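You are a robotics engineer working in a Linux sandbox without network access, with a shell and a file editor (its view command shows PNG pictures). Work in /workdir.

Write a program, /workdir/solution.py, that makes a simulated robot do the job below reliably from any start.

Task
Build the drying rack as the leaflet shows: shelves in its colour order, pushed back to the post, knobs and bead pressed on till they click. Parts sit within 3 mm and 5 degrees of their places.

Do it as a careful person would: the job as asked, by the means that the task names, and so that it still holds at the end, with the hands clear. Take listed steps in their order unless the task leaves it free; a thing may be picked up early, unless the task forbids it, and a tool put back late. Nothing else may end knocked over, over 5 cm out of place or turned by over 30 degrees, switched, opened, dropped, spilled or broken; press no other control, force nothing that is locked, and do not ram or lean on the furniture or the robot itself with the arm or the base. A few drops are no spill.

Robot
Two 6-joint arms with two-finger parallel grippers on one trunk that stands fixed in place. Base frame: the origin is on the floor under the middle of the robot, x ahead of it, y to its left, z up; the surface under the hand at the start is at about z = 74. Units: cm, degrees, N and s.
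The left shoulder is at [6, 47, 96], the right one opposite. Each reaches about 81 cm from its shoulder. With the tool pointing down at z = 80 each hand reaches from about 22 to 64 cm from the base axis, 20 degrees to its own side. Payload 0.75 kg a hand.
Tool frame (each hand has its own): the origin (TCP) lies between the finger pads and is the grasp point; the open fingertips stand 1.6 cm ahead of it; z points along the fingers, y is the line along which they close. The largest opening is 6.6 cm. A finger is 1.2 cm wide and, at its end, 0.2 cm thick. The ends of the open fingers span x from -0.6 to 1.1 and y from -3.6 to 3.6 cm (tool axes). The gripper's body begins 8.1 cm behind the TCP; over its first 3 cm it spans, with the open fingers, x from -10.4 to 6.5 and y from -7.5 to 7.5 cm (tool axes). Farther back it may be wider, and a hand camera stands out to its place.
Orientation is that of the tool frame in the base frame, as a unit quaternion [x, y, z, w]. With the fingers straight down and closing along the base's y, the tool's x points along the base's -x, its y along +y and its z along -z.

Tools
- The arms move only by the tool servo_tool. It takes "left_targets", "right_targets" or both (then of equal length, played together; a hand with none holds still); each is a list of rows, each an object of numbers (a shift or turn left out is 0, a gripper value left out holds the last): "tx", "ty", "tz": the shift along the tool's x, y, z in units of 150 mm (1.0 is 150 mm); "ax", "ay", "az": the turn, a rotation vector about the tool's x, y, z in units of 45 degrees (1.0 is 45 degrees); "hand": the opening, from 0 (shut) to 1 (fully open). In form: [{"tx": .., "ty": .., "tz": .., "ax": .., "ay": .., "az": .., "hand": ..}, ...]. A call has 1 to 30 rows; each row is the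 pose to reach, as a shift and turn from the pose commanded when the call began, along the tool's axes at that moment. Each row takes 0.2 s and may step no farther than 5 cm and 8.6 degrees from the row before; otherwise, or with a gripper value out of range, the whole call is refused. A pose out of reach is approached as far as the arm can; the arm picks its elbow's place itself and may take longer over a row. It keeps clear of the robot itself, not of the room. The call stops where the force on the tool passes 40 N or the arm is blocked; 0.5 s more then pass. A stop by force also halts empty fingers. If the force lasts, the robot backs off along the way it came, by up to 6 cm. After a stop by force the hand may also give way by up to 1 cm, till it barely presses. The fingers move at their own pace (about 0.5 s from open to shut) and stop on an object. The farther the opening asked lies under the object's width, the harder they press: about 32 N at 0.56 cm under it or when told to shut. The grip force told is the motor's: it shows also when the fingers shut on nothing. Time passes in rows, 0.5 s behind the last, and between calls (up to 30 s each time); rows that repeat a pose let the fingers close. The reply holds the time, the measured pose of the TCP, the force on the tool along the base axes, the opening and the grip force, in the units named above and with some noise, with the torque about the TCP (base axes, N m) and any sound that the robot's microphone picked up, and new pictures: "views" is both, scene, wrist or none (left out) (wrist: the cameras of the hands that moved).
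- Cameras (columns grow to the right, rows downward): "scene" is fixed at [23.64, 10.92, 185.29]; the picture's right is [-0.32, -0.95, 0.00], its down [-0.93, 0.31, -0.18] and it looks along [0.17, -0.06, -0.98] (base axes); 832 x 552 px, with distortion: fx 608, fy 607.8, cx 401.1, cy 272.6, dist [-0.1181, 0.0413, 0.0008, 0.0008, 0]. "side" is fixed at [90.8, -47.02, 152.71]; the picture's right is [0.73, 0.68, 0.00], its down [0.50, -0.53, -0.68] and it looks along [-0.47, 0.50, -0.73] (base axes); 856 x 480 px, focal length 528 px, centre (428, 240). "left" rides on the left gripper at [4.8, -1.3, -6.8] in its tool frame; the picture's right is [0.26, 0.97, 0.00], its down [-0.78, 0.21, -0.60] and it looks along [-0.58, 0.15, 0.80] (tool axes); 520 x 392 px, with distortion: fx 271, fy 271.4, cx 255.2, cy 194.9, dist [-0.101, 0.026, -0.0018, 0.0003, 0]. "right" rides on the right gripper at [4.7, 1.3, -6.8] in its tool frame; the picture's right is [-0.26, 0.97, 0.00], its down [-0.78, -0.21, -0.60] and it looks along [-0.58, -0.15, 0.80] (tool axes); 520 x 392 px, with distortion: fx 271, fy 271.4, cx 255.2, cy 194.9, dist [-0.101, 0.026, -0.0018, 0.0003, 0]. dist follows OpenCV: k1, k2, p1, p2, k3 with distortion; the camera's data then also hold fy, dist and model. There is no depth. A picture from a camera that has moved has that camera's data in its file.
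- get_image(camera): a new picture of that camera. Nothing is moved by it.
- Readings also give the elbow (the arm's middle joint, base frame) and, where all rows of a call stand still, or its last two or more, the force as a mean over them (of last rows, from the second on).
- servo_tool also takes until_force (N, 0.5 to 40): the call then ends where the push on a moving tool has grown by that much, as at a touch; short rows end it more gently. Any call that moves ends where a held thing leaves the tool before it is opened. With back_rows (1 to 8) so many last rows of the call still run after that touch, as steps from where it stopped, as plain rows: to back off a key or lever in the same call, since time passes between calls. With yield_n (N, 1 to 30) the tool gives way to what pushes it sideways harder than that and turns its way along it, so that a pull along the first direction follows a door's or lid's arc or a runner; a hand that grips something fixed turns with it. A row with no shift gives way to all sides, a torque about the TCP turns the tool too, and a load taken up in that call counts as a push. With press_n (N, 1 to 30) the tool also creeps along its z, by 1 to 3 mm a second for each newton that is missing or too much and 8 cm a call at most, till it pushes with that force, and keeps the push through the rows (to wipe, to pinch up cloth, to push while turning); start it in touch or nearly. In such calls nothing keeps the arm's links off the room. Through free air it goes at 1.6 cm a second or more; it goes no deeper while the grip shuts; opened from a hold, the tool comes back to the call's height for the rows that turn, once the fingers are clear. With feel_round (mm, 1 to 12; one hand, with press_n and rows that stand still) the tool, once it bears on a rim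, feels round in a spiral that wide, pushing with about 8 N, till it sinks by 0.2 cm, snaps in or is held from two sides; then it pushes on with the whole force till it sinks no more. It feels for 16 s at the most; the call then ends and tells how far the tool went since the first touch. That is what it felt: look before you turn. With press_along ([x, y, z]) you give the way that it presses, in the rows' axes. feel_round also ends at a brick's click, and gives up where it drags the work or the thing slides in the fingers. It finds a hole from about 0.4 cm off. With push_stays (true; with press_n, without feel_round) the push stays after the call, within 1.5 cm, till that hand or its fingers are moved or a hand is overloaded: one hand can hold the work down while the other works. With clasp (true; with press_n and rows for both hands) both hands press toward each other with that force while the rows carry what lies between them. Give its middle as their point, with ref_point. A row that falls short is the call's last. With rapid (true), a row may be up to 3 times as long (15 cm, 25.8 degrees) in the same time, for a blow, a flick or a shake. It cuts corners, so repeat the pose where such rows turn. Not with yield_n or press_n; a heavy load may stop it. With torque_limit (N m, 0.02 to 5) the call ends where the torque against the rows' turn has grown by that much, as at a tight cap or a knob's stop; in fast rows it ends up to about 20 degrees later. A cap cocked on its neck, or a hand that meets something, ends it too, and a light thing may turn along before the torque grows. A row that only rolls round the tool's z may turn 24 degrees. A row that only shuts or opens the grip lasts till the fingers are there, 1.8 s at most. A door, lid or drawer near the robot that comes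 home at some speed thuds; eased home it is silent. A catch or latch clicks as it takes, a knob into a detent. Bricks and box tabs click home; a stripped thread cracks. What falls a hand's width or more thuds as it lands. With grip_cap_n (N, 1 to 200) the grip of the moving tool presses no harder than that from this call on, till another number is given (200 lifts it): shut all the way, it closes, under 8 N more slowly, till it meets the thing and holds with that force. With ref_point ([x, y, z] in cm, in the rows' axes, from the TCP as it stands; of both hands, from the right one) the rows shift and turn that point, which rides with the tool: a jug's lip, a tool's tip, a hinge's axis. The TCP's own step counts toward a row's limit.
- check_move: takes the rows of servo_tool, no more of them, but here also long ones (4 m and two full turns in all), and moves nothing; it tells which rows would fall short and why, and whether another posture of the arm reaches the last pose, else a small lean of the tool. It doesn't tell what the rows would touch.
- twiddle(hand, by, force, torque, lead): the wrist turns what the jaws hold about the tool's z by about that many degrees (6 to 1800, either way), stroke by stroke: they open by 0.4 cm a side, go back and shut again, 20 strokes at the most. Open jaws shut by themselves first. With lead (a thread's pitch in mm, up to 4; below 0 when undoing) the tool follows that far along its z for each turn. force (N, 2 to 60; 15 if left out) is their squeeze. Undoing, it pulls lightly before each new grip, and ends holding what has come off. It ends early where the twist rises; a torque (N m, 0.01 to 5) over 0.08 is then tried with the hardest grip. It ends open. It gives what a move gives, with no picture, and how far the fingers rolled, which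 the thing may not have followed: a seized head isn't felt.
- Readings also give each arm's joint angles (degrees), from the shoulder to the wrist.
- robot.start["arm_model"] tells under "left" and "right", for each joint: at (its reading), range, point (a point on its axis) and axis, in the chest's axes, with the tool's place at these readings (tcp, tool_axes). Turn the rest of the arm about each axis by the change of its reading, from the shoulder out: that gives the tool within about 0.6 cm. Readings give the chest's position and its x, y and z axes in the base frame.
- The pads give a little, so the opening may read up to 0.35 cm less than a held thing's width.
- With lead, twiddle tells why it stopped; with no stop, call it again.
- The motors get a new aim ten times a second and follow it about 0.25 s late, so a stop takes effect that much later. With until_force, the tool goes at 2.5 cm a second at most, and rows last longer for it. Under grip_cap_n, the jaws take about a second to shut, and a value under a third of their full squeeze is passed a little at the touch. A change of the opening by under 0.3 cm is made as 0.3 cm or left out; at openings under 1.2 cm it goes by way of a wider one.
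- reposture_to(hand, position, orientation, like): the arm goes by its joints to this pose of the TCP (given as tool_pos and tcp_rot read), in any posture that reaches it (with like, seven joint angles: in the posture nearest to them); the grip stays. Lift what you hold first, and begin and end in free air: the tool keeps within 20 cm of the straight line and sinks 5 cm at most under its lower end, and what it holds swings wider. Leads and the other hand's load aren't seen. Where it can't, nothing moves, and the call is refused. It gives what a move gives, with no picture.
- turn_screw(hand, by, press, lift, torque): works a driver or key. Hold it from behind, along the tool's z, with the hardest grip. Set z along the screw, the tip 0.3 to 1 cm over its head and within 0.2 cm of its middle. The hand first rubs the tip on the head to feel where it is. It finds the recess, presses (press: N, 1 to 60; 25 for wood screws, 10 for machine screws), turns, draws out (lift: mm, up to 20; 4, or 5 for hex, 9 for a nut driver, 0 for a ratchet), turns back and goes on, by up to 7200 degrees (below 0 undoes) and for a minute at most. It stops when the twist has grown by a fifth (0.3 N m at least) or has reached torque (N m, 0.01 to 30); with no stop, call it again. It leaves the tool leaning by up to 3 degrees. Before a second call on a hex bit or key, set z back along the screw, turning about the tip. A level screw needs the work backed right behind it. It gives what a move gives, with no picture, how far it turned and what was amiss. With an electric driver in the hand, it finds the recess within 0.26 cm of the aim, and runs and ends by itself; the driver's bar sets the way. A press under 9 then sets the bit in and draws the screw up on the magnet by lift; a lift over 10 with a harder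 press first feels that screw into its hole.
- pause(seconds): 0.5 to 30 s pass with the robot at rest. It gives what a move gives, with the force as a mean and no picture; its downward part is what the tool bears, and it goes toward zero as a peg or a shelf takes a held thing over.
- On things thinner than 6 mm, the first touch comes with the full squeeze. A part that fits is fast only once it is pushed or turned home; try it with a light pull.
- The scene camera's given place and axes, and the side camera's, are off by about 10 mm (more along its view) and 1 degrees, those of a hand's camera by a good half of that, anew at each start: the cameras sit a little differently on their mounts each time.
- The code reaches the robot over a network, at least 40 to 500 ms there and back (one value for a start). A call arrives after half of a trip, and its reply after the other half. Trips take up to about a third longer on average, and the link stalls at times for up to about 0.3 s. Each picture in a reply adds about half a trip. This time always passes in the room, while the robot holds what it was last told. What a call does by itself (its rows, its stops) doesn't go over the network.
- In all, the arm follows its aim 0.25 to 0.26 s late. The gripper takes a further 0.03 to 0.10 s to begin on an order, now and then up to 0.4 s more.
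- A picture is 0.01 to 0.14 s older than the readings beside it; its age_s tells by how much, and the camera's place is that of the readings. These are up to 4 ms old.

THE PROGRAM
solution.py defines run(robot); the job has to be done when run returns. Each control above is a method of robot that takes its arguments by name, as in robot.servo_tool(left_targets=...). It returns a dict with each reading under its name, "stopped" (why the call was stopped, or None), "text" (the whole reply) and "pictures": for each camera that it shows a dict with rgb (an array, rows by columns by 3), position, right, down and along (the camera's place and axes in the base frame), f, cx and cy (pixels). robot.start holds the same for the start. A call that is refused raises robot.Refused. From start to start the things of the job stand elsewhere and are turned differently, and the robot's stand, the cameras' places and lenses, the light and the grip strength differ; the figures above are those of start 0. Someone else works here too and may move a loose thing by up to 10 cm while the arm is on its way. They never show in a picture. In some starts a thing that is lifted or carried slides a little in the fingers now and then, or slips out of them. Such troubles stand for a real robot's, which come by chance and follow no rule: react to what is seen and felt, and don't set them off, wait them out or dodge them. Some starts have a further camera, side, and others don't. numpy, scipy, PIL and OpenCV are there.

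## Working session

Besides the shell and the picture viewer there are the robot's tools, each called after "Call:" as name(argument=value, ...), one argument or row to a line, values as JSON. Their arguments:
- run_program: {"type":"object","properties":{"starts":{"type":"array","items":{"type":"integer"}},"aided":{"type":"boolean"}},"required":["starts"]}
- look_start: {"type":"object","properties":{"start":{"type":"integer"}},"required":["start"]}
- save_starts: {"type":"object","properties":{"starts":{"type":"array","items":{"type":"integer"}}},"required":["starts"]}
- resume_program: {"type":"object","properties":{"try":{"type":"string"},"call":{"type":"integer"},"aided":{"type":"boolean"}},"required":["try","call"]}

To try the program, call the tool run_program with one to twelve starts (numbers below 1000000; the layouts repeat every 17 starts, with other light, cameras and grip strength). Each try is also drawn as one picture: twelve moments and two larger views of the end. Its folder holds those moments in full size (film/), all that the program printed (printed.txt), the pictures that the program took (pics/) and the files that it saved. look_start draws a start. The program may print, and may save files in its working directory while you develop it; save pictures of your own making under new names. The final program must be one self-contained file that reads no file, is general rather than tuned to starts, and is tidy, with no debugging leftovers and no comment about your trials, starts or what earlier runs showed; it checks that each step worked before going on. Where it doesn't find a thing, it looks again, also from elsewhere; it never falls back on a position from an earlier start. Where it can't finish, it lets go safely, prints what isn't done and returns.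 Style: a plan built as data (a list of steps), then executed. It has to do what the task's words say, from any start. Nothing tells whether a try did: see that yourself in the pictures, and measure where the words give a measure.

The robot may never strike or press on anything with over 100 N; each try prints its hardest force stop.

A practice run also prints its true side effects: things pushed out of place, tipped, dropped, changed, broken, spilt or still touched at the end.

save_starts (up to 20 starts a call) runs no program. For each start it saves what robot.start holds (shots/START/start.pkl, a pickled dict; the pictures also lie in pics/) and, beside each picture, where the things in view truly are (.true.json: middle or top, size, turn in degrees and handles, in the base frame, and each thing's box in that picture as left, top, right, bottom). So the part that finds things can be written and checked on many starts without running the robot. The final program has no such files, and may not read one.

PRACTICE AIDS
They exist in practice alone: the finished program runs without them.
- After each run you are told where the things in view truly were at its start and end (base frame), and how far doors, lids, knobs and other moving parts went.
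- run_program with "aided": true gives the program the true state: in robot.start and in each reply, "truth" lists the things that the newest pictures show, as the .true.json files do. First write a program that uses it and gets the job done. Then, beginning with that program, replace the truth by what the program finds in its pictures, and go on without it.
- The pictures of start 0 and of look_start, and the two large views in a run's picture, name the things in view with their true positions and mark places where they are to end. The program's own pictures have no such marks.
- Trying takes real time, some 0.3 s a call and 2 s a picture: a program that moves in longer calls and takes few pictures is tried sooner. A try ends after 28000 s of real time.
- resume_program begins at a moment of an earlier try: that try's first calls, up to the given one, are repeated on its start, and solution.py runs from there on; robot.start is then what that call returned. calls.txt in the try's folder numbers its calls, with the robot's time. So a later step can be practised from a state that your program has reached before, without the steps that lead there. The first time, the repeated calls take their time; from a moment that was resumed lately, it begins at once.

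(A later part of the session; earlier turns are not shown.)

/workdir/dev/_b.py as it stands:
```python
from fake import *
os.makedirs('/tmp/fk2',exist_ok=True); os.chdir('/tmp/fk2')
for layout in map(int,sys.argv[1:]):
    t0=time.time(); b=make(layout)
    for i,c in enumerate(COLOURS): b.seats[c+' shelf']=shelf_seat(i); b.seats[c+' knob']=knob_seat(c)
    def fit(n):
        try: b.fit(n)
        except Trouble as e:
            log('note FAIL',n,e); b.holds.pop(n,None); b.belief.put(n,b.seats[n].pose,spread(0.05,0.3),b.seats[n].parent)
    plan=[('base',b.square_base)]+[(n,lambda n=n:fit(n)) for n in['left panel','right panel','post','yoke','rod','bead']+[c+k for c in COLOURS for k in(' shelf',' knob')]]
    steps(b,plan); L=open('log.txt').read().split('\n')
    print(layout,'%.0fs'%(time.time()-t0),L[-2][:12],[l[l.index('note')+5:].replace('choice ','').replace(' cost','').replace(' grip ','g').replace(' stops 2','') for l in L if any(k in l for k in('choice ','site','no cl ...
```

```bash
cd /workdir; cat src/i_eyes.py src/k_hands.py
```

```text
# ------------------------------------------------------------------- seeing

SURE = 0.5
SHIFTED = spread((0.7, 0.7, 0.15), (2, 2, 7))
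SLIPPED = spread((0.9, 0.05, 1.1), (1.5, 8, 1.5))


class Eyes:
    """Fits the things' shapes to pictures and tells the belief."""

    def __init__(self, robot, belief, arms):
        self.robot, self.belief, self.arms = robot, belief, arms
        self.to_tool = {}
        for camera, picture in robot.start["pictures"].items():
            if camera in SIDE:
                self.to_tool[camera] = inv(camera_pose(picture)) @ tool_of(robot.start, camera)
                mount = find_mount(camera, [(View(picture), arms.opening[camera])])[0]
                belief.put(camera + " camera", mount, spread((0.03, 0.03, 0.06), 0.25), camera)
            else:
                T = camera_pose(picture)
                axes = twice(T[:3, :3])
                belief.put(camera + " camera", T, axes @ spread((1.0, 1.0, 1.8), 1.0) @ axes.T)

    def picture(self, camera):
        picture = self.robot.get_image(camera=camera)["pictures"][camera]
        if camera in SIDE:
            self.arms.read_tool(camera, camera_pose(picture) @ self.to_tool[camera], self.belief.joints[camera])
        return View(picture)

    def screens(self, camera, name):
        """What may stand between a camera and a thing."""
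        belief, found = self.belief, []
        back = inv(belief.pose(camera + " camera"))
        for hand in SIDE:
            if hand == camera:
                found += finger_screens(belief.local[hand + " camera"], self.arms.opening[hand])
            else:
                found.append((arm_boxes(hand, self.arms.posture(hand), self.arms.opening[hand]), back, 0.1))
        return found + [(kind.shape, back @ belief.pose(other), -0.04) for other, kind in KINDS.items()
                        if other in belief.local and not belief.rides(other, name) and other not in BOARDS]

    def shape(self, name):
        """The thing's shape, with all that is joined to it."""
        return Group([(kind.shape, self.belief.pose(other, name)) for other, kind in KINDS.items()
                      if self.belief.rides(other, name)])

    def in_fingers(self, name, cov):
        """The covariance of a held thing's pose that comes of its moving about the fingertips."""
        arm = lever(self.belief.local[name][:3, 3] - FINGERTIP)
        return arm @ cov @ arm.T

    def look(self, camera, *names):
        """Take a picture, and tell which of the things it shows where they are thought to be, or near there."""
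        view = self.picture(camera)
        return {name for name in names if self.see(camera, view, name)}

    def see(self, camera, view, name):
        """True if the thing is found, False if it is missing, None if too little of it can be seen."""
        belief, eye = self.belief, camera + " camera"
        prior, doubt = belief.pose(name, eye), belief.doubt(name, eye)
        axes = twice(belief.pose(belief.parent[name], eye)[:3, :3])
        held = belief.parent[name] in SIDE
        slack = self.in_fingers(name, SLIPPED) if held else SHIFTED
        shape, screens, best = self.shape(name), self.screens(camera, name), None
        for cov in (doubt + spread(0.06, 0.5), doubt + axes @ slack @ axes.T):
            match = fit_shape(view, shape, prior, cov, screens)
            if match is not None and (best is None or match.support > best[0].support + 0.08):
                best = match, cov
            if best is None or best[0].support > SURE + (0.25 if held else 0.12):
                break
        if best is None:
            return None
        match, cov = best
        information, pull = self.measurement(view, match, prior, cov)
        surprise = pull @ np.linalg.lstsq(information + information @ doubt @ information, pull, rcond=1e-9)[0]
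        trace("see", camera, name, view, match, prior, surprise)
        if match.support < SURE:
            return False
        if surprise > 25:
            belief.loosen(name, slack)
        belief.learn(eye, name, information, pull)
        return True

    @staticmethod
    def measurement(view, match, prior, cov):
        """What a match tells, allowing for edges that a picture shows a little beside the shape's."""
        middle = match.points.mean(0)
        size, far = match.points.std(0).sum() * 0.8, norm(middle)
        blur = (0.012 + 0.25 * far / view.focal[0]) / size
        axes = lever(match.pose[:3, 3] - middle) @ twice(frame((0, 0, 0), middle, EY)[:3, :3])
        across = 0.008 + 0.0006 * far
        noise = axes @ spread((across, across, far * (blur + 0.001)), 0.08 + 0.6 * blur / DEG) @ axes.T
        damp = np.linalg.inv(np.eye(6) + match.information @ noise)
        pull = (match.information + np.linalg.inv(cov)) @ offset(prior, match.pose)
        return damp @ match.information, damp @ pull


def trace(*what):
    pass
# ------------------------------------------------------- taking and carrying

REST = np.array([30, -18, 112, 0, 80, 0]) * DEG
ASIDE = np.array([88, -16, 112, 0, 80, 0]) * DEG
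HOVER = 5.5
SPARE = 1.3
LIFT = 3.0
AWKWARD = 5.0
FLAT = spread((50, 50, 0.03), (0.1, 0.1, 500))


@dataclass
class Hold:
    """How a thing is taken: by which hand and grip, turned how where it lies and where it goes."""
    name: str
    hand: str
    grip: Grip
    take: np.ndarray
    put: np.ndarray


def backed(T, cm):
    return T @ shift(z=-cm)


def lifted(T):
    return [T, moved(T, EZ * LIFT)]


class Hands:
    """Moves that any step needs: getting about, looking, taking and letting go."""

    def __init__(self, robot):
        self.belief = Belief()
        self.arms = Arms(robot, self.belief)
        self.eyes = Eyes(robot, self.belief, self.arms)
        self.fixed = [FURNITURE]
        self.reserved = Boxes.of()
        self.holds = {}

    def things(self):
        return [name for name in KINDS if name in self.belief.local]

    def boxes(self, name, origin=None):
        return KINDS[name].boxes.at(self.belief.pose(name, origin))

    def held(self, hand):
        return [name for name in self.things() if self.belief.holder(name) == hand]

    def arm(self, hand):
        return Boxes.join([arm_boxes(hand, self.arms.posture(hand), self.arms.opening[hand])]
                          + [self.boxes(name) for name in self.held(hand)])

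    def space(self, hand, opening, touch=(), without=(), more=(), alone=False):
        """What the arm has to keep clear of; alone leaves out the other arm and what either holds."""
        lying = [n for n in self.things() if not self.belief.holder(n) and n not in (*touch, *without)]
        obstacles = self.fixed + [self.boxes(n) for n in lying] + list(more) + ([] if alone else [self.arm(OTHER[hand])])
        load = [] if alone else [self.boxes(n, hand) for n in self.held(hand)]
        return Space(hand, opening, obstacles, [self.boxes(n) for n in touch], Boxes.join(load) if load else None)

    def go(self, hand, q, opening=None):
        """Take the arm to a posture along a clear route."""
        if q is None:
            raise Trouble("out of the %s arm's reach" % hand)
        start = self.arms.posture(hand)
        if joint_way(start, q) < 0.5 and opening is None:
            return
        width = max(self.arms.opening[hand], opening or 0)
        route = self.space(hand, width).route(start, q)
        if route is None and not self.held(OTHER[hand]) and not self.resting(OTHER[hand]):
            self.rest(OTHER[hand])
            route = self.space(hand, width).route(start, q)
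        if route is None:
            raise Trouble("no clear way for the %s arm" % hand)
        self.arms.follow(hand, route, opening, 0.8 if self.held(hand) else 1.2)

    def travel(self, hand, goal, opening=None):
        self.go(hand, posture(hand, goal), opening)

    def rest(self, hand, where=REST):
        self.go(hand, where * [-SIDE[hand], 1, 1, 1, 1, 1])

    def resting(self, hand):
        return any(joint_way(self.arms.posture(hand), q * [-SIDE[hand], 1, 1, 1, 1, 1]) < 4 for q in (REST, ASIDE))

    def sweep(self, hand, poses, opening):
        """The room that an arm takes up at some tool poses."""
        postures = [posture(hand, T) for T in poses]
        return Boxes.join([arm_boxes(hand, q, opening) for q in postures if q is not None])

    def make_way(self, hand, poses):
        """Put the other arm to rest if it stands where this one is to work."""
        if not self.held(OTHER[hand]) and self.arm(OTHER[hand]).room(self.sweep(hand, poses, OPEN)).min() < 2.5:
            self.rest(OTHER[hand])

    def viewpoints(self, hand, points, far, way=None, avoid=(), screens=()):
        """Postures from which the hand's camera sees the points, the best first.

        The first points count most; way is the wanted line of sight.
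        """
        points = np.reshape(points, (-1, 3))
        middle, mount = points.mean(0), self.belief.local[hand + " camera"]
        outward = math.atan2(*(middle - shoulder(hand))[1::-1])
        sight = mount[:3, :3] @ unit([0, -0.3, 1])
        now, found = self.arms.posture(hand), []
        for tilt, swing in [(0, 0)] + [(t, s) for t in (20, 40, 60) for s in (-50, -25, 0, 25, 50)] + [(20, 180)]:
            lean = rot(EZ * (outward + swing * DEG)) @ rot(EY * (180 - tilt) * DEG)
            for roll in range(0, 360, 20):
                R = lean @ about_z(roll * DEG)
                for cm in (far, far * 1.3):
                    q = posture(hand, pose(middle - R @ (mount[:3, 3] + sight * cm), R))
                    if q is not None:
                        off = 0 if way is None else 6 * (1 - R @ sight @ unit(way))
                        found.append((off + 0.5 * strain(q) + joint_way(now, q) / 60 + (cm > far) * 0.4, q))
        found = sorted(found, key=lambda item: item[0])[:160]
        if not found:
            return []
        room = self.space(hand, OPEN, more=avoid).room([q for _, q in found])
        blocks = Boxes.join([self.boxes(n) for n in self.things() if n not in BOARDS
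                             and self.belief.holder(n) is None] + list(screens))
        good = []
        for (cost, q), left in zip(found, room):
            if left >= SAFE_GAP:
                T = forward(hand, q)
                eye = apply(T, mount[:3, 3])
                near = points + unit(eye - points) * 0.6
                hidden = Boxes.join([blocks, finger_boxes(OPEN - 1).at(T), finger_boxes(OPEN).at(T)]).hides(eye, near, -0.05)
                seen = apply(inv(T @ mount), points)
                hidden |= (np.abs(seen[:, :2]) > seen[:, 2:] * [0.85, 0.66]).any(1)
                lost = np.average(hidden, weights=1 / (1.0 + np.arange(len(points))))
                if lost < 0.6:
                    good.append((cost + 8 * lost, q))
        return [q for _, q in sorted(good, key=lambda item: item[0])]

    def watch(self, hand, points, far=18, way=None, avoid=(), screens=()):
        """Take the hand's camera to where it sees the points; False if there is no such place."""
        for q in self.viewpoints(hand, points, far, way, avoid, screens)[:2]:
            try:
                self.go(hand, q, OPEN)
                return True
            except Trouble as trouble:
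                trace("note", str(trouble))
        return False

    def rated(self, hand, lines, space):
        """The cost of each line of tool poses that the arm can follow, by its number."""
        costs, postures = {}, []
        for index, poses in lines.items():
            line = line_postures(hand, poses)
            if line is not None:
                costs[index] = strain(line[0]) + 0.4 * max(map(strain, line[1:])) + 6 * abs(poses[0][2, 1])
                postures += line
        if not costs:
            return {}
        room = space.room(postures).reshape(len(costs), -1).min(1)
        return {index: cost + 2 * max(0.0, 0.1 - left) for (index, cost), left in zip(costs.items(), room) if left > 0}

    def options(self, name, path, hands=tuple(SIDE)):
        """The ways to hold a thing at path[0] and along the other poses: cost and turn by hand and grip."""
        kind, found = KINDS[name], {}
        opening = min(OPEN, max(grip.width for grip in kind.grips) + SPARE)
        for hand in hands:
            space = self.space(hand, opening, without=[name], alone=True)
            space.all = Boxes.join([space.all, kind.boxes.at(path[0])])
            for number, grip in enumerate(kind.grips):
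                tools = [[P @ T @ grip.tool for P in path] for T in kind.turns]
                costs = self.rated(hand, {i: poses + [backed(poses[0], HOVER * 0.8)] for i, poses in enumerate(tools)
                                          if abs(poses[0][2, 1]) < 0.5 and poses[0][2, 2] < -0.4}, space)
                if costs:
                    best = min(costs, key=costs.get)
                    found[hand, number] = costs[best] + grip.cost / 2, kind.turns[best]
        return found

    def ground(self, points):
        """The height of the table or board under each point."""
        on = [(np.abs(apply(inv(self.belief.pose(n)), points)[..., :2]) < BOARD_HALF).all(-1)
              for n in BOARDS if n in self.belief.local]
        return TABLE + BOARD * np.any(on, axis=0)

    def spots(self, name):
        """Poses in which the thing can be set down, clear of all else and near to either hand."""
        kind, found = KINDS[name], []
        others = Boxes.join(self.fixed[1:] + [self.reserved] + [self.boxes(n)[int(n in BOARDS):] for n in self.things()
                                                                if not self.belief.rides(n, name)])
        grid = np.array([(x, y, 0) for x in np.arange(30, 58, 2.0) for y in np.arange(-50, 51, 2.0)])
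        outline = kind.shape.corners - kind.shape.centre
        for rest in kind.rests:
            spins = len(kind.turns) > 4 and abs(rest[2, 2]) > 0.9
            for R in [turn(EZ, a * DEG) @ rest for a in range(0, 1 if spins else 360, 45)]:
                under = self.ground(grid[:, None] + (outline + unit(outline) * 0.8) @ R[:3, :3].T)
                middle = apply(R, kind.shape.centre) * [1, 1, 0]
                poses = np.array([moved(R, p - middle + EZ * z) for p, z in zip(grid, under[:, 0])])
                room = kind.boxes.at(poses).room(others).reshape(len(poses), -1).min(1)
                for side in SIDE.values():
                    cost = np.linalg.norm(grid - [40, 16 * side, 0], axis=1) - 6 * room
                    cost[(room < 0.8) | (np.ptp(under, axis=1) > 0)] = np.inf
                    found += [poses[cost.argmin()]] if np.isfinite(cost.min()) else []
        return found

    def choose(self, name, path, hands=tuple(SIDE)):
        """How to take a thing toward path[0], and where to set it down on the way if one hold will not do."""
        places = [self.belief.pose(name), None]
        options = [self.options(name, lifted(places[0])), self.options(name, path, hands)]

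        def best(i, j):
            return min([(options[i][key][0] + options[j][key][0], key) for key in options[i] if key in options[j]],
                       default=(np.inf, None))

        if best(0, 1)[0] > AWKWARD and options[0] and options[1]:
            places += self.spots(name)
            options += [self.options(name, lifted(T)) for T in places[2:]]
        stops = shortest_path(range(len(places)), lambda i, j: best(i, j)[0] + AWKWARD * 0.7, lambda i, j: True)
        if stops is None:
            raise Trouble("no hand can take the %s to its place (%d, %d)" % (name, len(options[0]), len(options[1])))
        hand, number = key = best(0, stops[1])[1]
        take, put = options[0][key][1], options[stops[1]][key][1]
        trace("note", "choice %s %s cost %.1f grip %d stops %d" % (name, hand, best(0, stops[1])[0], number, len(stops)))
        return Hold(name, hand, KINDS[name].grips[number], take, put @ inv(take)), places[stops[1]]

    def take(self, hold):
        """Bring the fingers to a thing, by sight, and shut them on it."""
        name, hand, arms, width = hold.name, hold.hand, self.arms, hold.grip.width

        def goal():
            return self.belief.pose(name) @ hold.take @ hold.grip.tool

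        self.make_way(hand, [goal(), backed(goal(), HOVER)])
        for _ in range(3):
            before = goal()
            self.travel(hand, backed(before, HOVER * 0.8), OPEN)
            if not self.eyes.look(hand, name):
                raise Missing(name)
            if gap(before, goal())[0] < 1.2 and gap(before, goal())[1] < 10 * DEG:
                break
        arms.line(hand, backed(goal(), 3.0), 0.9, min(OPEN, width + self.spare(name)))
        arms.line(hand, backed(goal(), 1.7), 0.7, point=FINGERTIP)
        arms.settle(hand, backed(goal(), 1.6), FINGERTIP, goal()[:3, 2], 0.1)
        arms.line(hand, goal(), 0.6, free=False, point=FINGERTIP)
        trace("miss", "take", arms.miss(hand, goal(), FINGERTIP))
        if norm(arms.miss(hand, goal(), FINGERTIP)) > 0.5:
            arms.line(hand, backed(goal(), HOVER * 0.8), free=False)
            raise Trouble("the fingers did not get down to the " + name)
        arms.settle(hand, goal(), FINGERTIP, goal()[:3, 2], 0.12, 1)
        found = arms.grip(hand, 0)
        trace("note", "grip %s %.2f for %.2f, force %s" % (name, found, width, arms.reply[hand + "_gripper_force"]))
        if not width - 0.6 < found < width + 0.3:
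            arms.grip(hand, width + self.spare(name))
            arms.line(hand, backed(arms.tool(hand), HOVER * 0.8))
            self.belief.loosen(name, SHIFTED)
            raise Trouble("the fingers did not shut on the %s as they should" % name)
        self.holds[name] = hold
        self.belief.attach(name, hand)
        self.belief.loosen(name, self.eyes.in_fingers(name, spread((0.03, 0.1, 0.03), (1.0, 0.7, 1.0))))
        self.centre_in_fingers(name, inv(hold.take @ hold.grip.tool))

    @staticmethod
    def spare(name):
        return 0.55 if name == "base" else SPARE

    def centre_in_fingers(self, name, planned):
        """Shut fingers have the thing midway between them, with its faces along theirs."""
        belief = self.belief
        now = belief.local[name]
        rows = lever(FINGERTIP - now[:3, 3])
        d = rows @ offset(now, planned)
        information = np.diag([0, 1 / 0.03 ** 2, 0, 1 / (0.8 * DEG) ** 2, 0, 1 / (0.8 * DEG) ** 2])
        belief.learn(belief.parent[name], name, rows.T @ information @ rows, rows.T @ information @ d)

    def lift(self, hold):
        """Raise a thing clear of where it lay, and see how it sits in the fingers."""
        height = self.belief.pose(hold.name)[2, 3] + LIFT
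        for _ in range(3):
            rise = height - self.belief.pose(hold.name)[2, 3]
            if rise < 0.6:
                break
            self.arms.line(hold.hand, moved(self.arms.tool(hold.hand), EZ * rise), 0.8, free=False)
            self.eyes.look(hold.hand, hold.name)

    def set_down(self, hold, place):
        """Put a held thing down on the table or a board."""
        hand = hold.hand

        def goal(high):
            return moved(place @ hold.put @ inv(self.belief.local[hold.name]), EZ * high)

        self.make_way(hand, [goal(0), goal(LIFT)])
        self.travel(hand, goal(LIFT))
        self.eyes.look(hand, hold.name)
        self.arms.line(hand, goal(0.8), 0.8)
        self.arms.line(hand, goal(-0.15), 0.3, free=False)
        self.let_go(hold)
        self.belief.loosen(hold.name, spread(0.3, 5))
        self.belief.assume(None, hold.name, place @ hold.put, FLAT)
        self.arms.grip(hand, OPEN)
        if not self.eyes.look(hand, hold.name):
            raise Missing(hold.name)

    def let_go(self, hold, parent=None):
        """Open the fingers and draw them back."""
        name, hand = hold.name, hold.hand
        del self.holds[name]
        self.belief.attach(name, parent)
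        self.belief.loosen(name, spread(0.08, 1.0))
        self.arms.grip(hand, min(OPEN, self.arms.opening[hand] + self.spare(name) + 0.1))
        self.arms.line(hand, backed(self.arms.tool(hand), HOVER * 0.75), 1.0, free=False)


class Missing(Trouble):
    """A thing is not where it was thought to be."""

    def __init__(self, name):
        super().__init__("the %s is not where it was" % name)
        self.name = name
```

```bash
cd /workdir; cat src/m_rack.py; cat dev/devrun.py dev/x5.py dev/lib.py dev/ed.py
```

```text
# ---------------------------------------------------------- building the rack

FACING = -90 * DEG
BRINK = 0.55
STROKE = 0.8 * np.array([1, 1, 0.75, 0.56, 0.37, 0.19, 0])
PECKS = [(0, 0)] * 2 + [(r * math.cos(a), r * math.sin(a)) for r in (0.11, 0.2) for a in np.array([0, 2, 4, 1, 3, 5]) * np.pi / 3]
NUDGED = spread((0.03, 0.03, 0.005), (0.03, 0.03, 0.15))


@dataclass
class Seat:
    """Where a part belongs: its pose on its parent, and the way along which its nose goes in.

    Each of the gates lists distances short of the seat: where the nose has to find an opening,
    and where it is then looked at on its way on. The other hand's camera looks at the sights.
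    """
    parent: str
    pose: np.ndarray
    way: np.ndarray
    nose: tuple
    gates: list
    sights: list
    sight_way: tuple
    catch: float = 0.08
    standoff: float = 3.0
    slides: bool = False

    def before(self, short):
        """The part's pose on its parent so far short of the seat; what slides in is held up, with its nose down."""
        T = shift(*(-self.way * short)) @ self.pose
        if self.slides and short > 0:
            nose = shift(*self.nose)
            T = moved(T, EZ * min(0.55, short * 0.5)) @ nose @ turn(EX, -min(6.0, short) * DEG) @ inv(nose)
        return T

    def shorts(self):
        first = self.gates[0][0]
        return [0, first / 3, first / 1.5, first, first + self.standoff]


def panel_seat(side):
    x = side * SLOT_X
    return Seat("base", shift(x, SLOT_Y, 0), -EZ, (0, 0, -TENON), [(TENON, TENON - 0.6, -0.1)],
                [(x, -3.8, 0), (x, 2.2, 0), (x, -6.3, 3), (x, 4.7, 3), (x, -6.3, 9), (0, -7.6, 0)], (side * 0.7, 0.7, -0.6))


def shelf_seat(level):
    z = RAILS[level]
    return Seat("base", shift(0, POST_Y - POST[0] - SHELF_HALF, z), EY, (0, SHELF_HALF, 0), [(11.4, 10.2, 7.5, 4, 1, -0.03)],
                [(x, y, z + 1.6) for y in (-6.6, -10) for x in (-5, 5)], (0, 0.6, -0.8), 0.15, 1.6, True)


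def knob_seat(colour):
    peg = PEG_TOP - SHELF_HIGH
    return Seat(colour + " shelf", shift(0, PEG_Y, SHELF_HIGH + KNOB[1]), -EZ, (0, 0, -KNOB[1]), [(peg, peg - 0.55)],
                [(0, PEG_Y, PEG_TOP + 0.1), (-1.7, PEG_Y, 1), (1.7, PEG_Y, 1), (-4, -SHELF_HALF, 1), (4, -SHELF_HALF, 1)],
                (0, 0.5, -0.4), standoff=2.2)


EARS = [(x, SLOT_Y + y, EAR_TOP) for y in (-1.7, 1.7) for x in (-SLOT_X, SLOT_X)]
SEATS = {
    "left panel": panel_seat(-1),
    "right panel": panel_seat(1),
    "post": Seat("base", shift(0, POST_Y, -POST_DEPTH), -EZ, (0, 0, 0), [(POST_DEPTH, POST_DEPTH - 0.6, -0.1)],
                 [(0, POST_Y, 0), (0, POST_Y, 3), (0, POST_Y, 7)], (0, 1, -0.6), 0.07),
    "yoke": Seat("base", shift(0, SLOT_Y, PANEL_TOP + PLATE), -EZ, (0, 0, -PLATE), [(EAR_TOP - PANEL_TOP, 4.3, 3.2, -0.1)],
                 [(x, y, z - 1.5) for x, y, z in EARS] + [(x, -3.4, EAR_TOP + 1.2) for x in (-8, 0, 8)], (0.3, 1, -0.35), 0.1),
    "rod": Seat("base", frame((-SLOT_X - PLATE, SLOT_Y, EAR_HOLE), EX, EZ), EX, (0, 0, ROD_LENGTH),
                [(ROD_LENGTH, 14.1, 13.1, 8.5, 4.0), (ROD_LENGTH - 2 * SLOT_X, 1.9, 0.9, 0)],
                [(x, SLOT_Y - 0.5, EAR_HOLE) for x in (-8.6, -10, -13, 0, 4)] + EARS, (0.1, 0.9, -0.4), standoff=2.5),
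    "bead": Seat("rod", shift(z=ROD_LENGTH - ROD_TIP + BEAD[1]), -EZ, (0, 0, -BEAD[1]), [(ROD_TIP, ROD_TIP - 0.5)],
                 [(0, 0, ROD_LENGTH + z) for z in (0.3, 1.5, -3)], (0, 0, 0), standoff=2.5),
}


class Builder(Hands):
    """The steps of the leaflet."""

    def __init__(self, robot):
        super().__init__(robot)
        self.seats = dict(SEATS)

    # The base

    def base_room(self, places):
        """How clear the base is of everything else on the table at each (x, y, yaw)."""
        others = self.fixed[1:] + [self.boxes(n) for n in self.things() if n != "base"]
        return KINDS["base"].boxes.at([self.base_at(p) for p in places]).room(Boxes.join(others))

    @staticmethod
    def base_at(place):
        return flat(place[0], place[1], TABLE + BASE[2], place[2])

    def site(self):
        """Where both arms reach the rack best, with its front toward them."""
        places = np.array([(x, y, FACING + a * DEG) for x in np.arange(45, 55) for y in np.arange(-18, 18.1, 0.5)
                           for a in range(-20, 21, 5)])
        x, y, yaw = places.T
        cost = ((x - 44) / 4) ** 2 + ((y - 1) / 3) ** 2 + ((yaw - FACING - y / 50) / (10 * DEG)) ** 2
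        order = np.argsort(cost)
        for part in np.array_split(order, 20):
            free = part[self.base_room(places[part]) > 1.0]
            if len(free):
                return places[free[0]]
        raise Trouble("there is no room for the base")

    def base_path(self, site):
        """Poses along which the base can slide and turn to the site."""
        T = self.belief.pose("base")
        start = np.r_[T[:2, 3], site[2] + wrap(yaw_of(T) - site[2])]
        middle = np.mean([self.belief.pose(hand + " board")[1, 3] for hand in SIDE])
        nodes = [start, site] + [np.array([x, middle + dy, yaw]) for x in np.arange(39, 55, 3.0)
                                 for dy in (-1.5, 0, 1.5) for yaw in (start[2], site[2])]
        least = min(0.7, self.base_room([start])[0] - 0.1)

        def length(a, b):
            return norm((a - b) * [1, 1, 9]) + 0.5 + max(0, a[0] + b[0] - 88) * abs(a[2] - b[2])

        def between(a, b):
            count = int(norm((a - b) * [1, 1, 14]) / 1.2) + 1
            return [a + (b - a) * (k + 1) / count for k in range(count)]

        for need in (max(least, 0.7), least, least - 0.5):
            path = shortest_path(nodes, length, lambda i, j: self.base_room(between(nodes[i], nodes[j])).min() >= need)
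            if path:
                return [self.base_at(p) for a, b in zip(path, path[1:]) for p in between(a, b)]
        raise Trouble("there is no room to turn the base")

    def square_base(self):
        """Slide the base, by one of its slots, to where the rack is to stand."""
        site = self.site()
        trace("note", "site %s" % site)
        for _ in range(7):
            now = self.belief.pose("base")
            cm, angle = gap(now, self.base_at(site))
            if cm < 0.9 and angle < 4 * DEG:
                return
            path, best = self.base_path(site), None
            for hand in SIDE:
                space = self.space(hand, 3.0, without=["base"], alone=True)
                for grip in KINDS["base"].grips:
                    postures = line_postures(hand, [backed(now @ grip.tool, HOVER), now @ grip.tool]) or []
                    for place in path if postures else ():
                        q = posture(hand, place @ grip.tool, postures[-1])
                        if q is None or posture(hand, backed(place @ grip.tool, HOVER), q) is None:
                            break
                        postures.append(q)
                    if len(postures) > 2:
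                        count = int(np.argmin(np.r_[space.room(postures), -1] > 0)) - 2
                        worth = 10 * count / len(path) - grip.cost - 0.3 * max(map(strain, postures[:max(count, 0) + 2]))
                        if count > 0 and (best is None or worth > best[0]):
                            best = worth, count, Hold("base", hand, grip, np.eye(4), np.eye(4))
            if best is None:
                raise Trouble("no hand can move the base")
            _, count, hold = best
            trace("note", "drag %s %d/%d cost %.2f" % (hold.hand, count, len(path), hold.grip.cost))
            self.drag(hold, path[:count])
        raise Trouble("the base did not come to its site")

    def drag(self, hold, path):
        hand = hold.hand
        self.make_way(hand, [T @ hold.grip.tool for T in path[::4] + path[-1:]])
        self.take(hold)
        poses = [moved(T @ inv(self.belief.local["base"]), EZ * 0.1) for T in path]
        self.arms.run(hand, self.arms.readings(hand, poses), free=False)
        self.arms.line(hand, poses[-1], free=False)
        self.let_go(hold)
        self.belief.loosen("base", spread(0.6, (2, 2, 8)))
        self.belief.assume(None, "base", path[-1], FLAT)
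        self.arms.grip(hand, OPEN)
        if not self.eyes.look(hand, "base"):
            raise Missing("base")

    # Parts that go into a seat

    def seated(self, name, short=0.0):
        """The part's pose in the room when it is so far short of its seat."""
        seat = self.seats[name]
        return self.belief.pose(seat.parent) @ seat.before(short)

    def way(self, name):
        seat = self.seats[name]
        return self.belief.pose(seat.parent)[:3, :3] @ seat.way

    def nose(self, hold):
        """The part's nose in the tool's frame."""
        return apply(self.belief.pose(hold.name, hold.hand) @ inv(hold.put), self.seats[hold.name].nose)

    def tool_for(self, hold, short, aside=(0, 0)):
        """The tool's pose when the part is so far short of its seat, and a little beside its way."""
        T = self.seated(hold.name, short) @ hold.put @ inv(self.belief.pose(hold.name, hold.hand))
        return moved(T, frame((0, 0, 0), self.way(hold.name), EX)[:3, :2] @ aside)

    def short(self, hold):
        """How far the part's nose is short of its seat."""
        return float(self.way(hold.name) @ self.arms.miss(hold.hand, self.tool_for(hold, 0), self.nose(hold)))

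    def fetch(self, name, hands=tuple(SIDE)):
        """Take a part such that it can go into its seat; where one hold will not do, set it down in between."""
        for _ in range(4):
            hold, spot = self.choose(name, [self.seated(name, d) for d in self.seats[name].shorts()], hands)
            self.take(hold)
            self.lift(hold)
            if spot is None:
                return hold
            self.set_down(hold, spot)
        raise Trouble("the %s cannot be taken as it has to be" % name)

    def bring(self, hold):
        """Carry the part before its seat, and tell which cameras look on."""
        name, hand, seat = hold.name, hold.hand, self.seats[hold.name]
        poses, cameras = [self.tool_for(hold, d) for d in seat.shorts()], [hand]
        parent, opening = self.belief.pose(seat.parent), self.arms.opening[hand]
        sweep = self.sweep(hand, poses + [backed(poses[0], HOVER), moved(poses[-1], EZ * 5)], opening + SPARE)
        loads = KINDS[name].boxes.at([T @ self.belief.local[name] for T in poses])
        way = self.belief.pose("base")[:3, :3] @ (seat.sight_way if any(seat.sight_way) else (0.3, 0.9, -0.3))
        if self.watch(OTHER[hand], apply(parent, seat.sights), 19, way, [sweep, loads], [self.sweep(hand, poses[3:4], opening)]):
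            cameras.append(OTHER[hand])
        else:
            self.make_way(hand, poses)
        if seat.slides:
            above = moved(poses[-1], EZ * max(0.0, PLATFORM + 3 - self.seated(name)[2, 3]))
            self.travel(hand, moved(above, -self.way(name) * 1.5))
            self.sight(hold, [hand])
            self.arms.line(hand, moved(self.tool_for(hold, seat.shorts()[-1]), EZ * 1.5), 1.5)
        else:
            self.travel(hand, poses[-1])
        self.sight(hold, cameras)
        return cameras

    def sight(self, hold, cameras):
        """See how the part lies to its seat; either may have been nudged."""
        name, parent = hold.name, self.seats[hold.name].parent
        self.belief.loosen("base", NUDGED)
        self.belief.loosen(name, self.eyes.in_fingers(name, spread((0.015, 0.005, 0.015), (0.1, 0.3, 0.1))))
        marks = dict.fromkeys(["base", parent])
        seen = set().union(*[self.eyes.look(camera, *marks, name) for camera in cameras])
        trace("nose", self, hold)
        if name not in seen:
            raise Trouble("the %s cannot be seen in the fingers" % name)

    def along(self, hold, shorts, aside=(0, 0), free=False):
        """Take the part through points of its way in."""
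        poses = [self.tool_for(hold, d, aside) for d in shorts]
        self.arms.run(hold.hand, self.arms.readings(hold.hand, poses, self.nose(hold)), free=free)

    def aim(self, hold, gate, aside, cameras):
        """Draw the nose back and bring it to the brink of an opening, until it is seen to stand before it."""
        for _ in range(3):
            back = np.arange(self.short(hold), gate + BRINK + STROKE[0], 0.7)[1:]
            self.along(hold, np.r_[back, gate + BRINK + STROKE], aside, free=True)
            self.sight(hold, cameras)
            miss = self.arms.miss(hold.hand, self.tool_for(hold, self.short(hold), aside), self.nose(hold))
            if norm(miss) < self.seats[hold.name].catch:
                break

    def advance(self, hold, short, aside, cameras):
        """Take the part on along its way in; False if something holds it up."""
        now = self.short(hold)
        self.along(hold, np.linspace(now, short, 8)[1:], aside)
        self.sight(hold, cameras)
        if 0.2 < self.short(hold) - short < 0.45:
            self.along(hold, [short - 0.12, short - 0.25], aside)
            self.sight(hold, cameras)
        return self.short(hold) - short < 0.25

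    def insert(self, hold, cameras):
        """Take the part in by sight; where its nose meets a rim, it is drawn back and tried a little aside."""
        for gate, *stops in self.seats[hold.name].gates:
            for aside in PECKS:
                trace("note", "peck %s %.1f %s" % (hold.name, gate, np.array(aside)))
                self.aim(hold, gate, aside, cameras)
                if all(self.advance(hold, short, aside, cameras) for short in stops):
                    break
            else:
                raise Trouble("the %s does not go in" % hold.name)

    def leave(self, hold, cameras):
        """Let go of a part in its seat, and see how it sits."""
        name, seat = hold.name, self.seats[hold.name]
        self.let_go(hold, seat.parent)
        self.belief.local[name] = self.belief.local[name] @ inv(hold.put)
        self.belief.loosen("base", NUDGED)
        for camera in cameras:
            self.eyes.look(camera, "base", name)
        trace("seat", name, offset(seat.pose, self.belief.local[name]))

    def fit(self, name):
        """Take a part and put it into its seat."""
        hold = self.fetch(name)
        cameras = self.bring(hold)
        self.insert(hold, cameras)
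        self.leave(hold, cameras)

    # Parts that click on

    def press(self, pushes, hold):
        """Press harder and harder, until there is a click.

        pushes gives for each hand a point of its tool, the way in which that presses, and whether it is to stay put.
        """
        arms = self.arms
        goals = {hand: arms.tool(hand) for hand in pushes}
        trims = {hand: np.zeros(6) for hand in pushes}
        aims = {hand: self.belief.joints[hand] for hand in pushes}
        clicked = False
        for newtons in (2, 4, 6, 8, 10, 12, 14, 16, 18.5, 21, 23.5, 26, 28):
            paths = {}
            for hand, (point, way, stays) in pushes.items():
                if not stays:
                    goals[hand] = moved(goals[hand], -way * (way @ arms.miss(hand, goals[hand], point)))
                trims[hand] += 0.7 * offset(arms.tool(hand), goals[hand])
                aim = arms.pressing(hand, nudge(goals[hand], trims[hand]), point, way * newtons)
                paths[hand], aims[hand] = list(np.linspace(aims[hand], aim, 4)[1:]), aim
            reply = arms.play(paths, free=False)
            trace("press", self, hold, newtons, goals, pushes)
            clicked = "click" in str(reply.get("sound", ""))
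            if clicked:
                break
        arms.play({hand: list(np.linspace(aims[hand], self.belief.joints[hand], 7)[1:]) for hand in pushes}, free=False)
        return clicked

    def fit_bead(self):
        """Press the bead onto the rod, whose head the left hand holds against it."""
        hold = self.fetch("bead", ["right"])
        cameras = self.bring(hold)
        self.aim(hold, ROD_TIP, (0, 0), cameras)
        (_, number), (_, turned) = min(self.options("rod", [self.belief.pose("rod")] * 2, ["left"]).items(), key=lambda item: item[1][0])
        backing = Hold("rod", "left", KINDS["rod"].grips[number], turned, np.eye(4))
        self.take(backing)
        self.insert(hold, ["right"])
        way = self.way("bead")
        self.press({"right": (self.nose(hold), way, False), "left": (self.belief.local["rod"][:3, 3], -way, True)}, hold)
        self.leave(hold, ["right"])
        self.along(backing, [0.05, 0])
        self.leave(backing, ["left"])

    def fit_knob(self, name):
        hold = self.fetch(name)
        cameras = self.bring(hold)
        self.insert(hold, cameras)
        self.press({hold.hand: (self.nose(hold), self.way(name), False)}, hold)
        self.sight(hold, cameras)
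        self.leave(hold, cameras)
"""Development harness: tracing, truth start, checkpoints."""
import lib
from lib import *
import traceback
class Counted:
    def __init__(s,robot,n=0): s.robot=robot; s.n=n; s.start=robot.start; s.Refused=robot.Refused; s.last=robot.start; s.truth={}
    def __getattr__(s,k):
        f=getattr(s.robot,k)
        def g(**kw):
            r=f(**kw); s.n+=1
            if 'time' in r: s.last=r
            extra={a:b for a,b in r.items() if not a.startswith(('left_','right_','chest','time','text','pictures','truth','stopped','taken','stops so','left joints','right joints'))}
            if extra or r['stopped']: log('   !',k,r['stopped'],extra)
            CALLS.append((s.n,k,kw,{a:b for a,b in r.items() if a not in('pictures','text')}))
            return r
        return g
CALLS=[]; G={}
def log(*a):
    R=G.get('robot'); line=('%4d %6.1f '%(R.n,R.last['time']) if R else '')+' '.join(str(x) for x in a).replace('array','')
    G['file'].write(line+'\n'); G['file'].flush()
U=np.array([1,1,1,57.3,57.3,57.3])
def trace(kind,*a):
    if kind=='see':
        cam,name,view,m,prior,sur=a
        log('  see',cam,name,'sup %.2f n %d far %.0f sur %.0f'%(m.support,len(m.points),norm(m.points.mean(0)),sur),offset(prior,m.pose)*U)
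        if G.get('view') is not view: G['view']=view; G['im']=cv2.resize(view.rgb[...,::-1],None,fx=2,fy=2,interpolation=cv2.INTER_CUBIC)
        for u,v in (view.project(m.points)+0.5)*2-0.5: cv2.circle(G['im'],(int(round(u)),int(round(v))),1,(0,255,0) if m.support>=lib.SURE else (255,0,255),-1)
        os.makedirs('ov',exist_ok=True); cv2.imwrite('ov/%03d_%s.jpg'%(G['robot'].n,cam),G['im'])
    elif kind=='nose':
        b,h=a; seat=b.seats[h.name]; P=b.belief.pose(h.name,seat.parent)@inv(h.put); sh=b.short(h); S=seat.before(sh)
        log('  nose %5.2f'%sh,apply(P,seat.nose)-apply(S,seat.nose),offset(S,P)[3:]/DEG,b.arms.reply[h.hand+'_contact_force'],'base',b.belief.pose('base')[:3,3],rotvec(b.belief.pose('base')[:3,:3]@rot(EZ*np.pi/2))/DEG)
    elif kind=='press':
        b,h,N,goals,pushes=a
        log('  press',N,'short %.2f'%b.short(h),*[(hand,offset(goals[hand],b.arms.tool(hand))*U,b.arms.reply[hand+'_contact_force']) for hand in goals])
    elif kind=='seat': log('  seat',a[0],a[1]*U)
    else: log(' ',kind,*a)
lib.trace=trace
def start_truth(layout):
    th={}
    for f in glob.glob(f'/workdir/shots/{layout}/pics/*.true.json'):
        for t in json.load(open(f))['things']: th[t['name'],tuple(t['centre'])]=t
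    return list(th.values())
def which_layout(start):
    b=[t for t in start['truth'] if t['name']=='rack base'][0]['centre']
    return min(range(17),key=lambda s:norm(np.array([t for t in start_truth(s) if t['name']=='rack base'][0]['centre'])-b))
def colour_of(layout,t):
    st=pickle.load(open(f'/workdir/shots/{layout}/start.pkl','rb')); best=None
    for cam in('scene','side'):
        p=st['pictures'][cam]; v=View(p)
        for tt in json.load(open(f'/workdir/shots/{layout}/pics/000_{cam}.true.json'))['things']:
            if tt['name']==t['name'] and tt['centre']==t['centre'] and 'box' in tt:
                x0,y0,x1,y1=tt['box']; px=v.rgb[max(y0,0):y1,max(x0,0):x1].reshape(-1,3).astype(float); r,g,b=px.T; s=px.sum(1)+30
                sc={'blue':((b-r)/s>0.2)&(b>g*1.2)&(g>r),'green':((g-r)/s>0.15)&(g>b*1.2),'yellow':((g-b)/s>0.24)&(r>g),'red':((r-g)/s>0.3)}
                for c,m in sc.items():
                    if (c in('blue','yellow'))==(t['centre'][1]>np.mean([u['centre'][1] for u in start_truth(layout) if u['name']=='side panel'])) and len(m) and (best is None or m.mean()>best[0]): best=(m.mean(),c)
    return best[1] if best else '?'
def true_poses(layout):
    out={}; T=start_truth(layout); pans=sorted([t for t in T if t['name']=='side panel'],key=lambda t:-t['centre'][1])
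    for t,nm,sg in zip(pans,('left','right'),(1,-1)):
        yaw=(t['yaw']-(0 if sg>0 else 180))*DEG; P=flat(*t['centre'][:2],74.6+TENON,yaw)@shift(-0.4*sg,0,0); out[nm+' panel']=P
        out[nm+' board']=moved(P@shift(12.5*sg,-10,0),EZ*(74-P[2,3]))
    for t in T:
        n=t['name']; c=np.array(t['centre']); yaw=t.get('yaw',0)*DEG
        if n=='rack base': out['base']=flat(c[0],c[1],76,yaw)
        if n=='stop post': out['post']=flat(c[0],c[1],74.6,0)
        if n=='yoke': out['yoke']=flat(c[0],c[1],76.03,yaw)
        if n=='handle rod': out['rod']=frame(c,out['left board'][:3,0],EZ)@shift(z=-6.42)
        if n=='end bead': out['bead']=frame(c,out['right board'][:3,0],EZ)
        if n=='slatted shelf': out[colour_of(layout,t)+' shelf']=flat(c[0],c[1],c[2]-0.89,yaw)@shift(0,2.28,0)
        if n=='shelf knob': out[colour_of(layout,t)+' knob']=flat(*c,0)@turn(EX,(t['tilt'] if t['tilt']>60 else 0)*DEG)
    for kind in(' shelf',' knob'):
        if '?'+kind in out: out[[c+kind for c in COLOURS if c+kind not in out][0]]=out.pop('?'+kind)
    return out
def init_from_truth(b,layout):
    for n,T in true_poses(layout).items():
        b.belief.put(n,T,spread((0.15,0.15,0.05),(0.3,0.3,1.0)) if 'shelf' not in n and 'knob' not in n else spread(0.2,(3,3,1)))
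def save(b,step):
    R=G['robot']; b.arms.robot=b.eyes.robot=None; rep=b.arms.reply; b.arms.reply=None
    pickle.dump(b,open('ck_%03d_%s.pkl'%(R.n,step.replace(' ','_')),'wb')); b.arms.robot=b.eyes.robot=R; b.arms.reply=rep
def begin(robot,n=0):
    G['file']=open('log.txt','w'); G['robot']=Counted(robot,n); return G['robot']
def load(robot,path):
    n=int(os.path.basename(path)[3:6]); R=begin(robot,n); b=pickle.load(open(path,'rb')); b.arms.robot=b.eyes.robot=R; b.arms.read(R.start); return b
def finish():
    pickle.dump(CALLS,open('calls.pkl','wb'))
def steps(b,plan):
    try:
        for name,f in plan:
            save(b,name); log('STEP',name); f()
    except Exception as e:
        log(traceback.format_exc()); print('failed',name,repr(e))
    finish()
from devrun import *
def plan(b):
    for i,c in enumerate(COLOURS): b.seats[c+' shelf']=shelf_seat(i); b.seats[c+' knob']=knob_seat(c)
    def survey():
        for h in SIDE: b.rest(h)
        b.eyes.look('scene',*b.things())
        for h in SIDE:
            T=b.belief.pose('base'); P=apply(T,KINDS['base'].shape.corners[::3])
            if b.watch(h,P,26): b.eyes.look(h,'base',h+' board')
            b.rest(h)
    P=[('survey',survey),('base',b.square_base)]+[(n,lambda n=n:b.fit(n)) for n in('left panel','right panel','post','yoke','rod')]+[('bead',b.fit_bead)]
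    for c in COLOURS: P+=[(c+' shelf',lambda c=c:b.fit(c+' shelf')),(c+' knob',lambda c=c:b.fit_knob(c+' knob'))]
    return P
def run(robot):
    R=begin(robot); b=Builder(R); init_from_truth(b,which_layout(robot.start))
    steps(b,plan(b)[:10])
import glob,os
_here='/workdir/src'
for _f in ['_head.py']+sorted(os.path.basename(f) for f in glob.glob(_here+'/[a-y]_*.py')):
    exec(compile(open(_here+'/'+_f).read(),_here+'/'+_f,'exec'),globals())
import pickle,json,sys,time
np.set_printoptions(precision=2,suppress=True,linewidth=200)
def sub(p,*pairs):
    p='/workdir/src/'+p; s=open(p).read()
    for a,b in pairs:
        assert a in s,(p,a); s=s.replace(a,b)
    open(p,'w').write(s)
def between(p,a,b,new):
    p='/workdir/src/'+p; s=open(p).read(); i=s.index(a); j=s.index(b,i) if b else len(s)
    open(p,'w').write(s[:i]+new+s[j:])
```

```bash
cd /workdir; ls runs | tail -3; ls runs/018_start9 | head -30; cat dev/fake.py dev/t13.py dev/fk.sh; grep -n "STEP" runs/018_start*/log.txt
```

```text
018_start0
018_start15
018_start9
calls.pkl
calls.txt
ck_000_survey.pkl
ck_009_base.pkl
ck_035_left_panel.pkl
ck_105_right_panel.pkl
ck_175_post.pkl
film
film.png
log.txt
ov
pics
printed.txt
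solution.py
"""A kinematic stand-in for the robot, to try the planning."""
import devrun
from devrun import *
class Fake:
    class Refused(Exception): pass
    def __init__(s,layout):
        s.start=pickle.load(open(f'/workdir/shots/{layout}/start.pkl','rb')); s.t=0; s.b=None
        s.q={h:inverse(h,tool_of(s.start,h),joints_of(s.start,h)) for h in SIDE}; s.cmd={h:forward(h,s.q[h]) for h in SIDE}; s.w={h:6.6 for h in SIDE}; s.width=None
    def reply(s):
        r={'time':s.t,'stopped':None,'pictures':{}}
        for h in SIDE:
            T=forward(h,s.q[h]); a=s.q[h]/DEG; g=-SIDE[h]
            r.update({h+'_tool_pos':T[:3,3],h+'_tcp_rot':Rotation.from_matrix(T[:3,:3]).as_quat(),h+'_joint angles':[g*a[0],a[1],0,a[2],g*a[3],a[4],g*a[5]],h+'_grip_width':s.w[h],h+'_gripper_force':0,h+'_contact_force':[0,0,0]})
        return r
    def servo_tool(s,rapid=False,**kw):
        for h in SIDE:
            rows=kw.get(h+'_targets')
            if not rows: continue
            assert len(rows)<=30; C=s.cmd[h]; last=C
            for r in rows:
                T=C@pose(np.array([r.get(k,0) for k in('tx','ty','tz')])*15,rot(np.array([r.get(k,0) for k in('ax','ay','az')])*45*DEG))
                cm,an=gap(last,T); assert cm<(15 if rapid else 5) and an<(25.8 if rapid else 8.6)*DEG,(cm,an/DEG); last=T
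                qc=inverse(h,T,s.q[h])
                if qc is None: log('FAKE out of reach',h); continue
                s.q[h]=np.clip(s.q[h],qc-PLAY,qc+PLAY)
                if 'hand' in r: s.w[h]=r['hand']*6.6 if r['hand']>0 else s.width
            s.cmd[h]=last; n=len(rows)
        s.t+=0.2*n+0.75; return s.reply()
    def get_image(s,camera): s.t+=0.4; return s.reply()
def make(layout):
    F=Fake(layout); R=begin(F); lib.find_mount=lambda h,s:(CAMERA_MOUNT[h],1)
    b=Builder(R); init_from_truth(b,layout)
    def look(cam,*names): R.get_image(camera=cam); return set(names)
    b.eyes.look=look; take=b.take
    def t(hold): F.width=hold.grip.width; return take(hold)
    b.take=t; devrun.save=lambda *a:None
    return b
from fake import *
os.makedirs('/tmp/fk',exist_ok=True); os.chdir('/tmp/fk')
for layout in map(int,sys.argv[1:]):
    t0=time.time(); b=make(layout)
    for i,c in enumerate(COLOURS): b.seats[c+' shelf']=shelf_seat(i); b.seats[c+' knob']=knob_seat(c)
    def fit(n):
        try: b.fit(n)
        except Trouble as e:
            log('note FAIL',n,e); b.holds.pop(n,None); b.belief.put(n,b.seats[n].pose,spread(0.05,0.3),b.seats[n].parent)
    plan=[('base',b.square_base)]+[(n,lambda n=n:fit(n)) for n in['left panel','right panel','post','yoke','rod','bead']+[c+k for c in COLOURS for k in(' shelf',' knob')]]
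    steps(b,plan); L=open('log.txt').read().split('\n')
    print(layout,'%.0fs'%(time.time()-t0),L[-2][:12],[l[l.index('note')+5:].replace('choice ','').replace(' cost','').replace(' grip ','g').replace(' stops 2','') for l in L if any(k in l for k in('choice ','site','no clear','FAIL')) and 'note' in l],[l for l in L if 'FAKE' in l][:1],flush=True)
cd /workdir/dev; S=${1:-t13}; sed 's#/tmp/fk#/tmp/fk2#g' $S.py > /workdir/dev/_b.py; python $S.py 0 1 2 3 4 5 6 7 8 > /tmp/a.txt 2>&1 & python _b.py 9 10 11 12 13 14 15 16 > /tmp/b.txt 2>&1; wait; cat /tmp/a.txt /tmp/b.txt | sed "s/'//g; s/ shelf//g; s/ panel//g; s/left/L/g; s/right/R/g"
runs/018_start0/log.txt:1:   0    0.0 STEP survey
runs/018_start0/log.txt:22:   9   22.2 STEP base
runs/018_start0/log.txt:29:    save(b,name); log('STEP',name); f()
runs/018_start15/log.txt:1:   0    0.0 STEP survey
runs/018_start15/log.txt:23:   9   17.9 STEP base
runs/018_start15/log.txt:35:  35   50.8 STEP left panel
runs/018_start15/log.txt:99:  81  104.0 STEP right panel
runs/018_start15/log.txt:104:    save(b,name); log('STEP',name); f()
runs/018_start9/log.txt:1:   0    0.0 STEP survey
runs/018_start9/log.txt:22:   9   18.1 STEP base
runs/018_start9/log.txt:34:  35   55.7 STEP left panel
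runs/018_start9/log.txt:145: 105  131.9 STEP right panel
runs/018_start9/log.txt:251: 175  211.6 STEP post
runs/018_start9/log.txt:503:    save(b,name); log('STEP',name); f()
```

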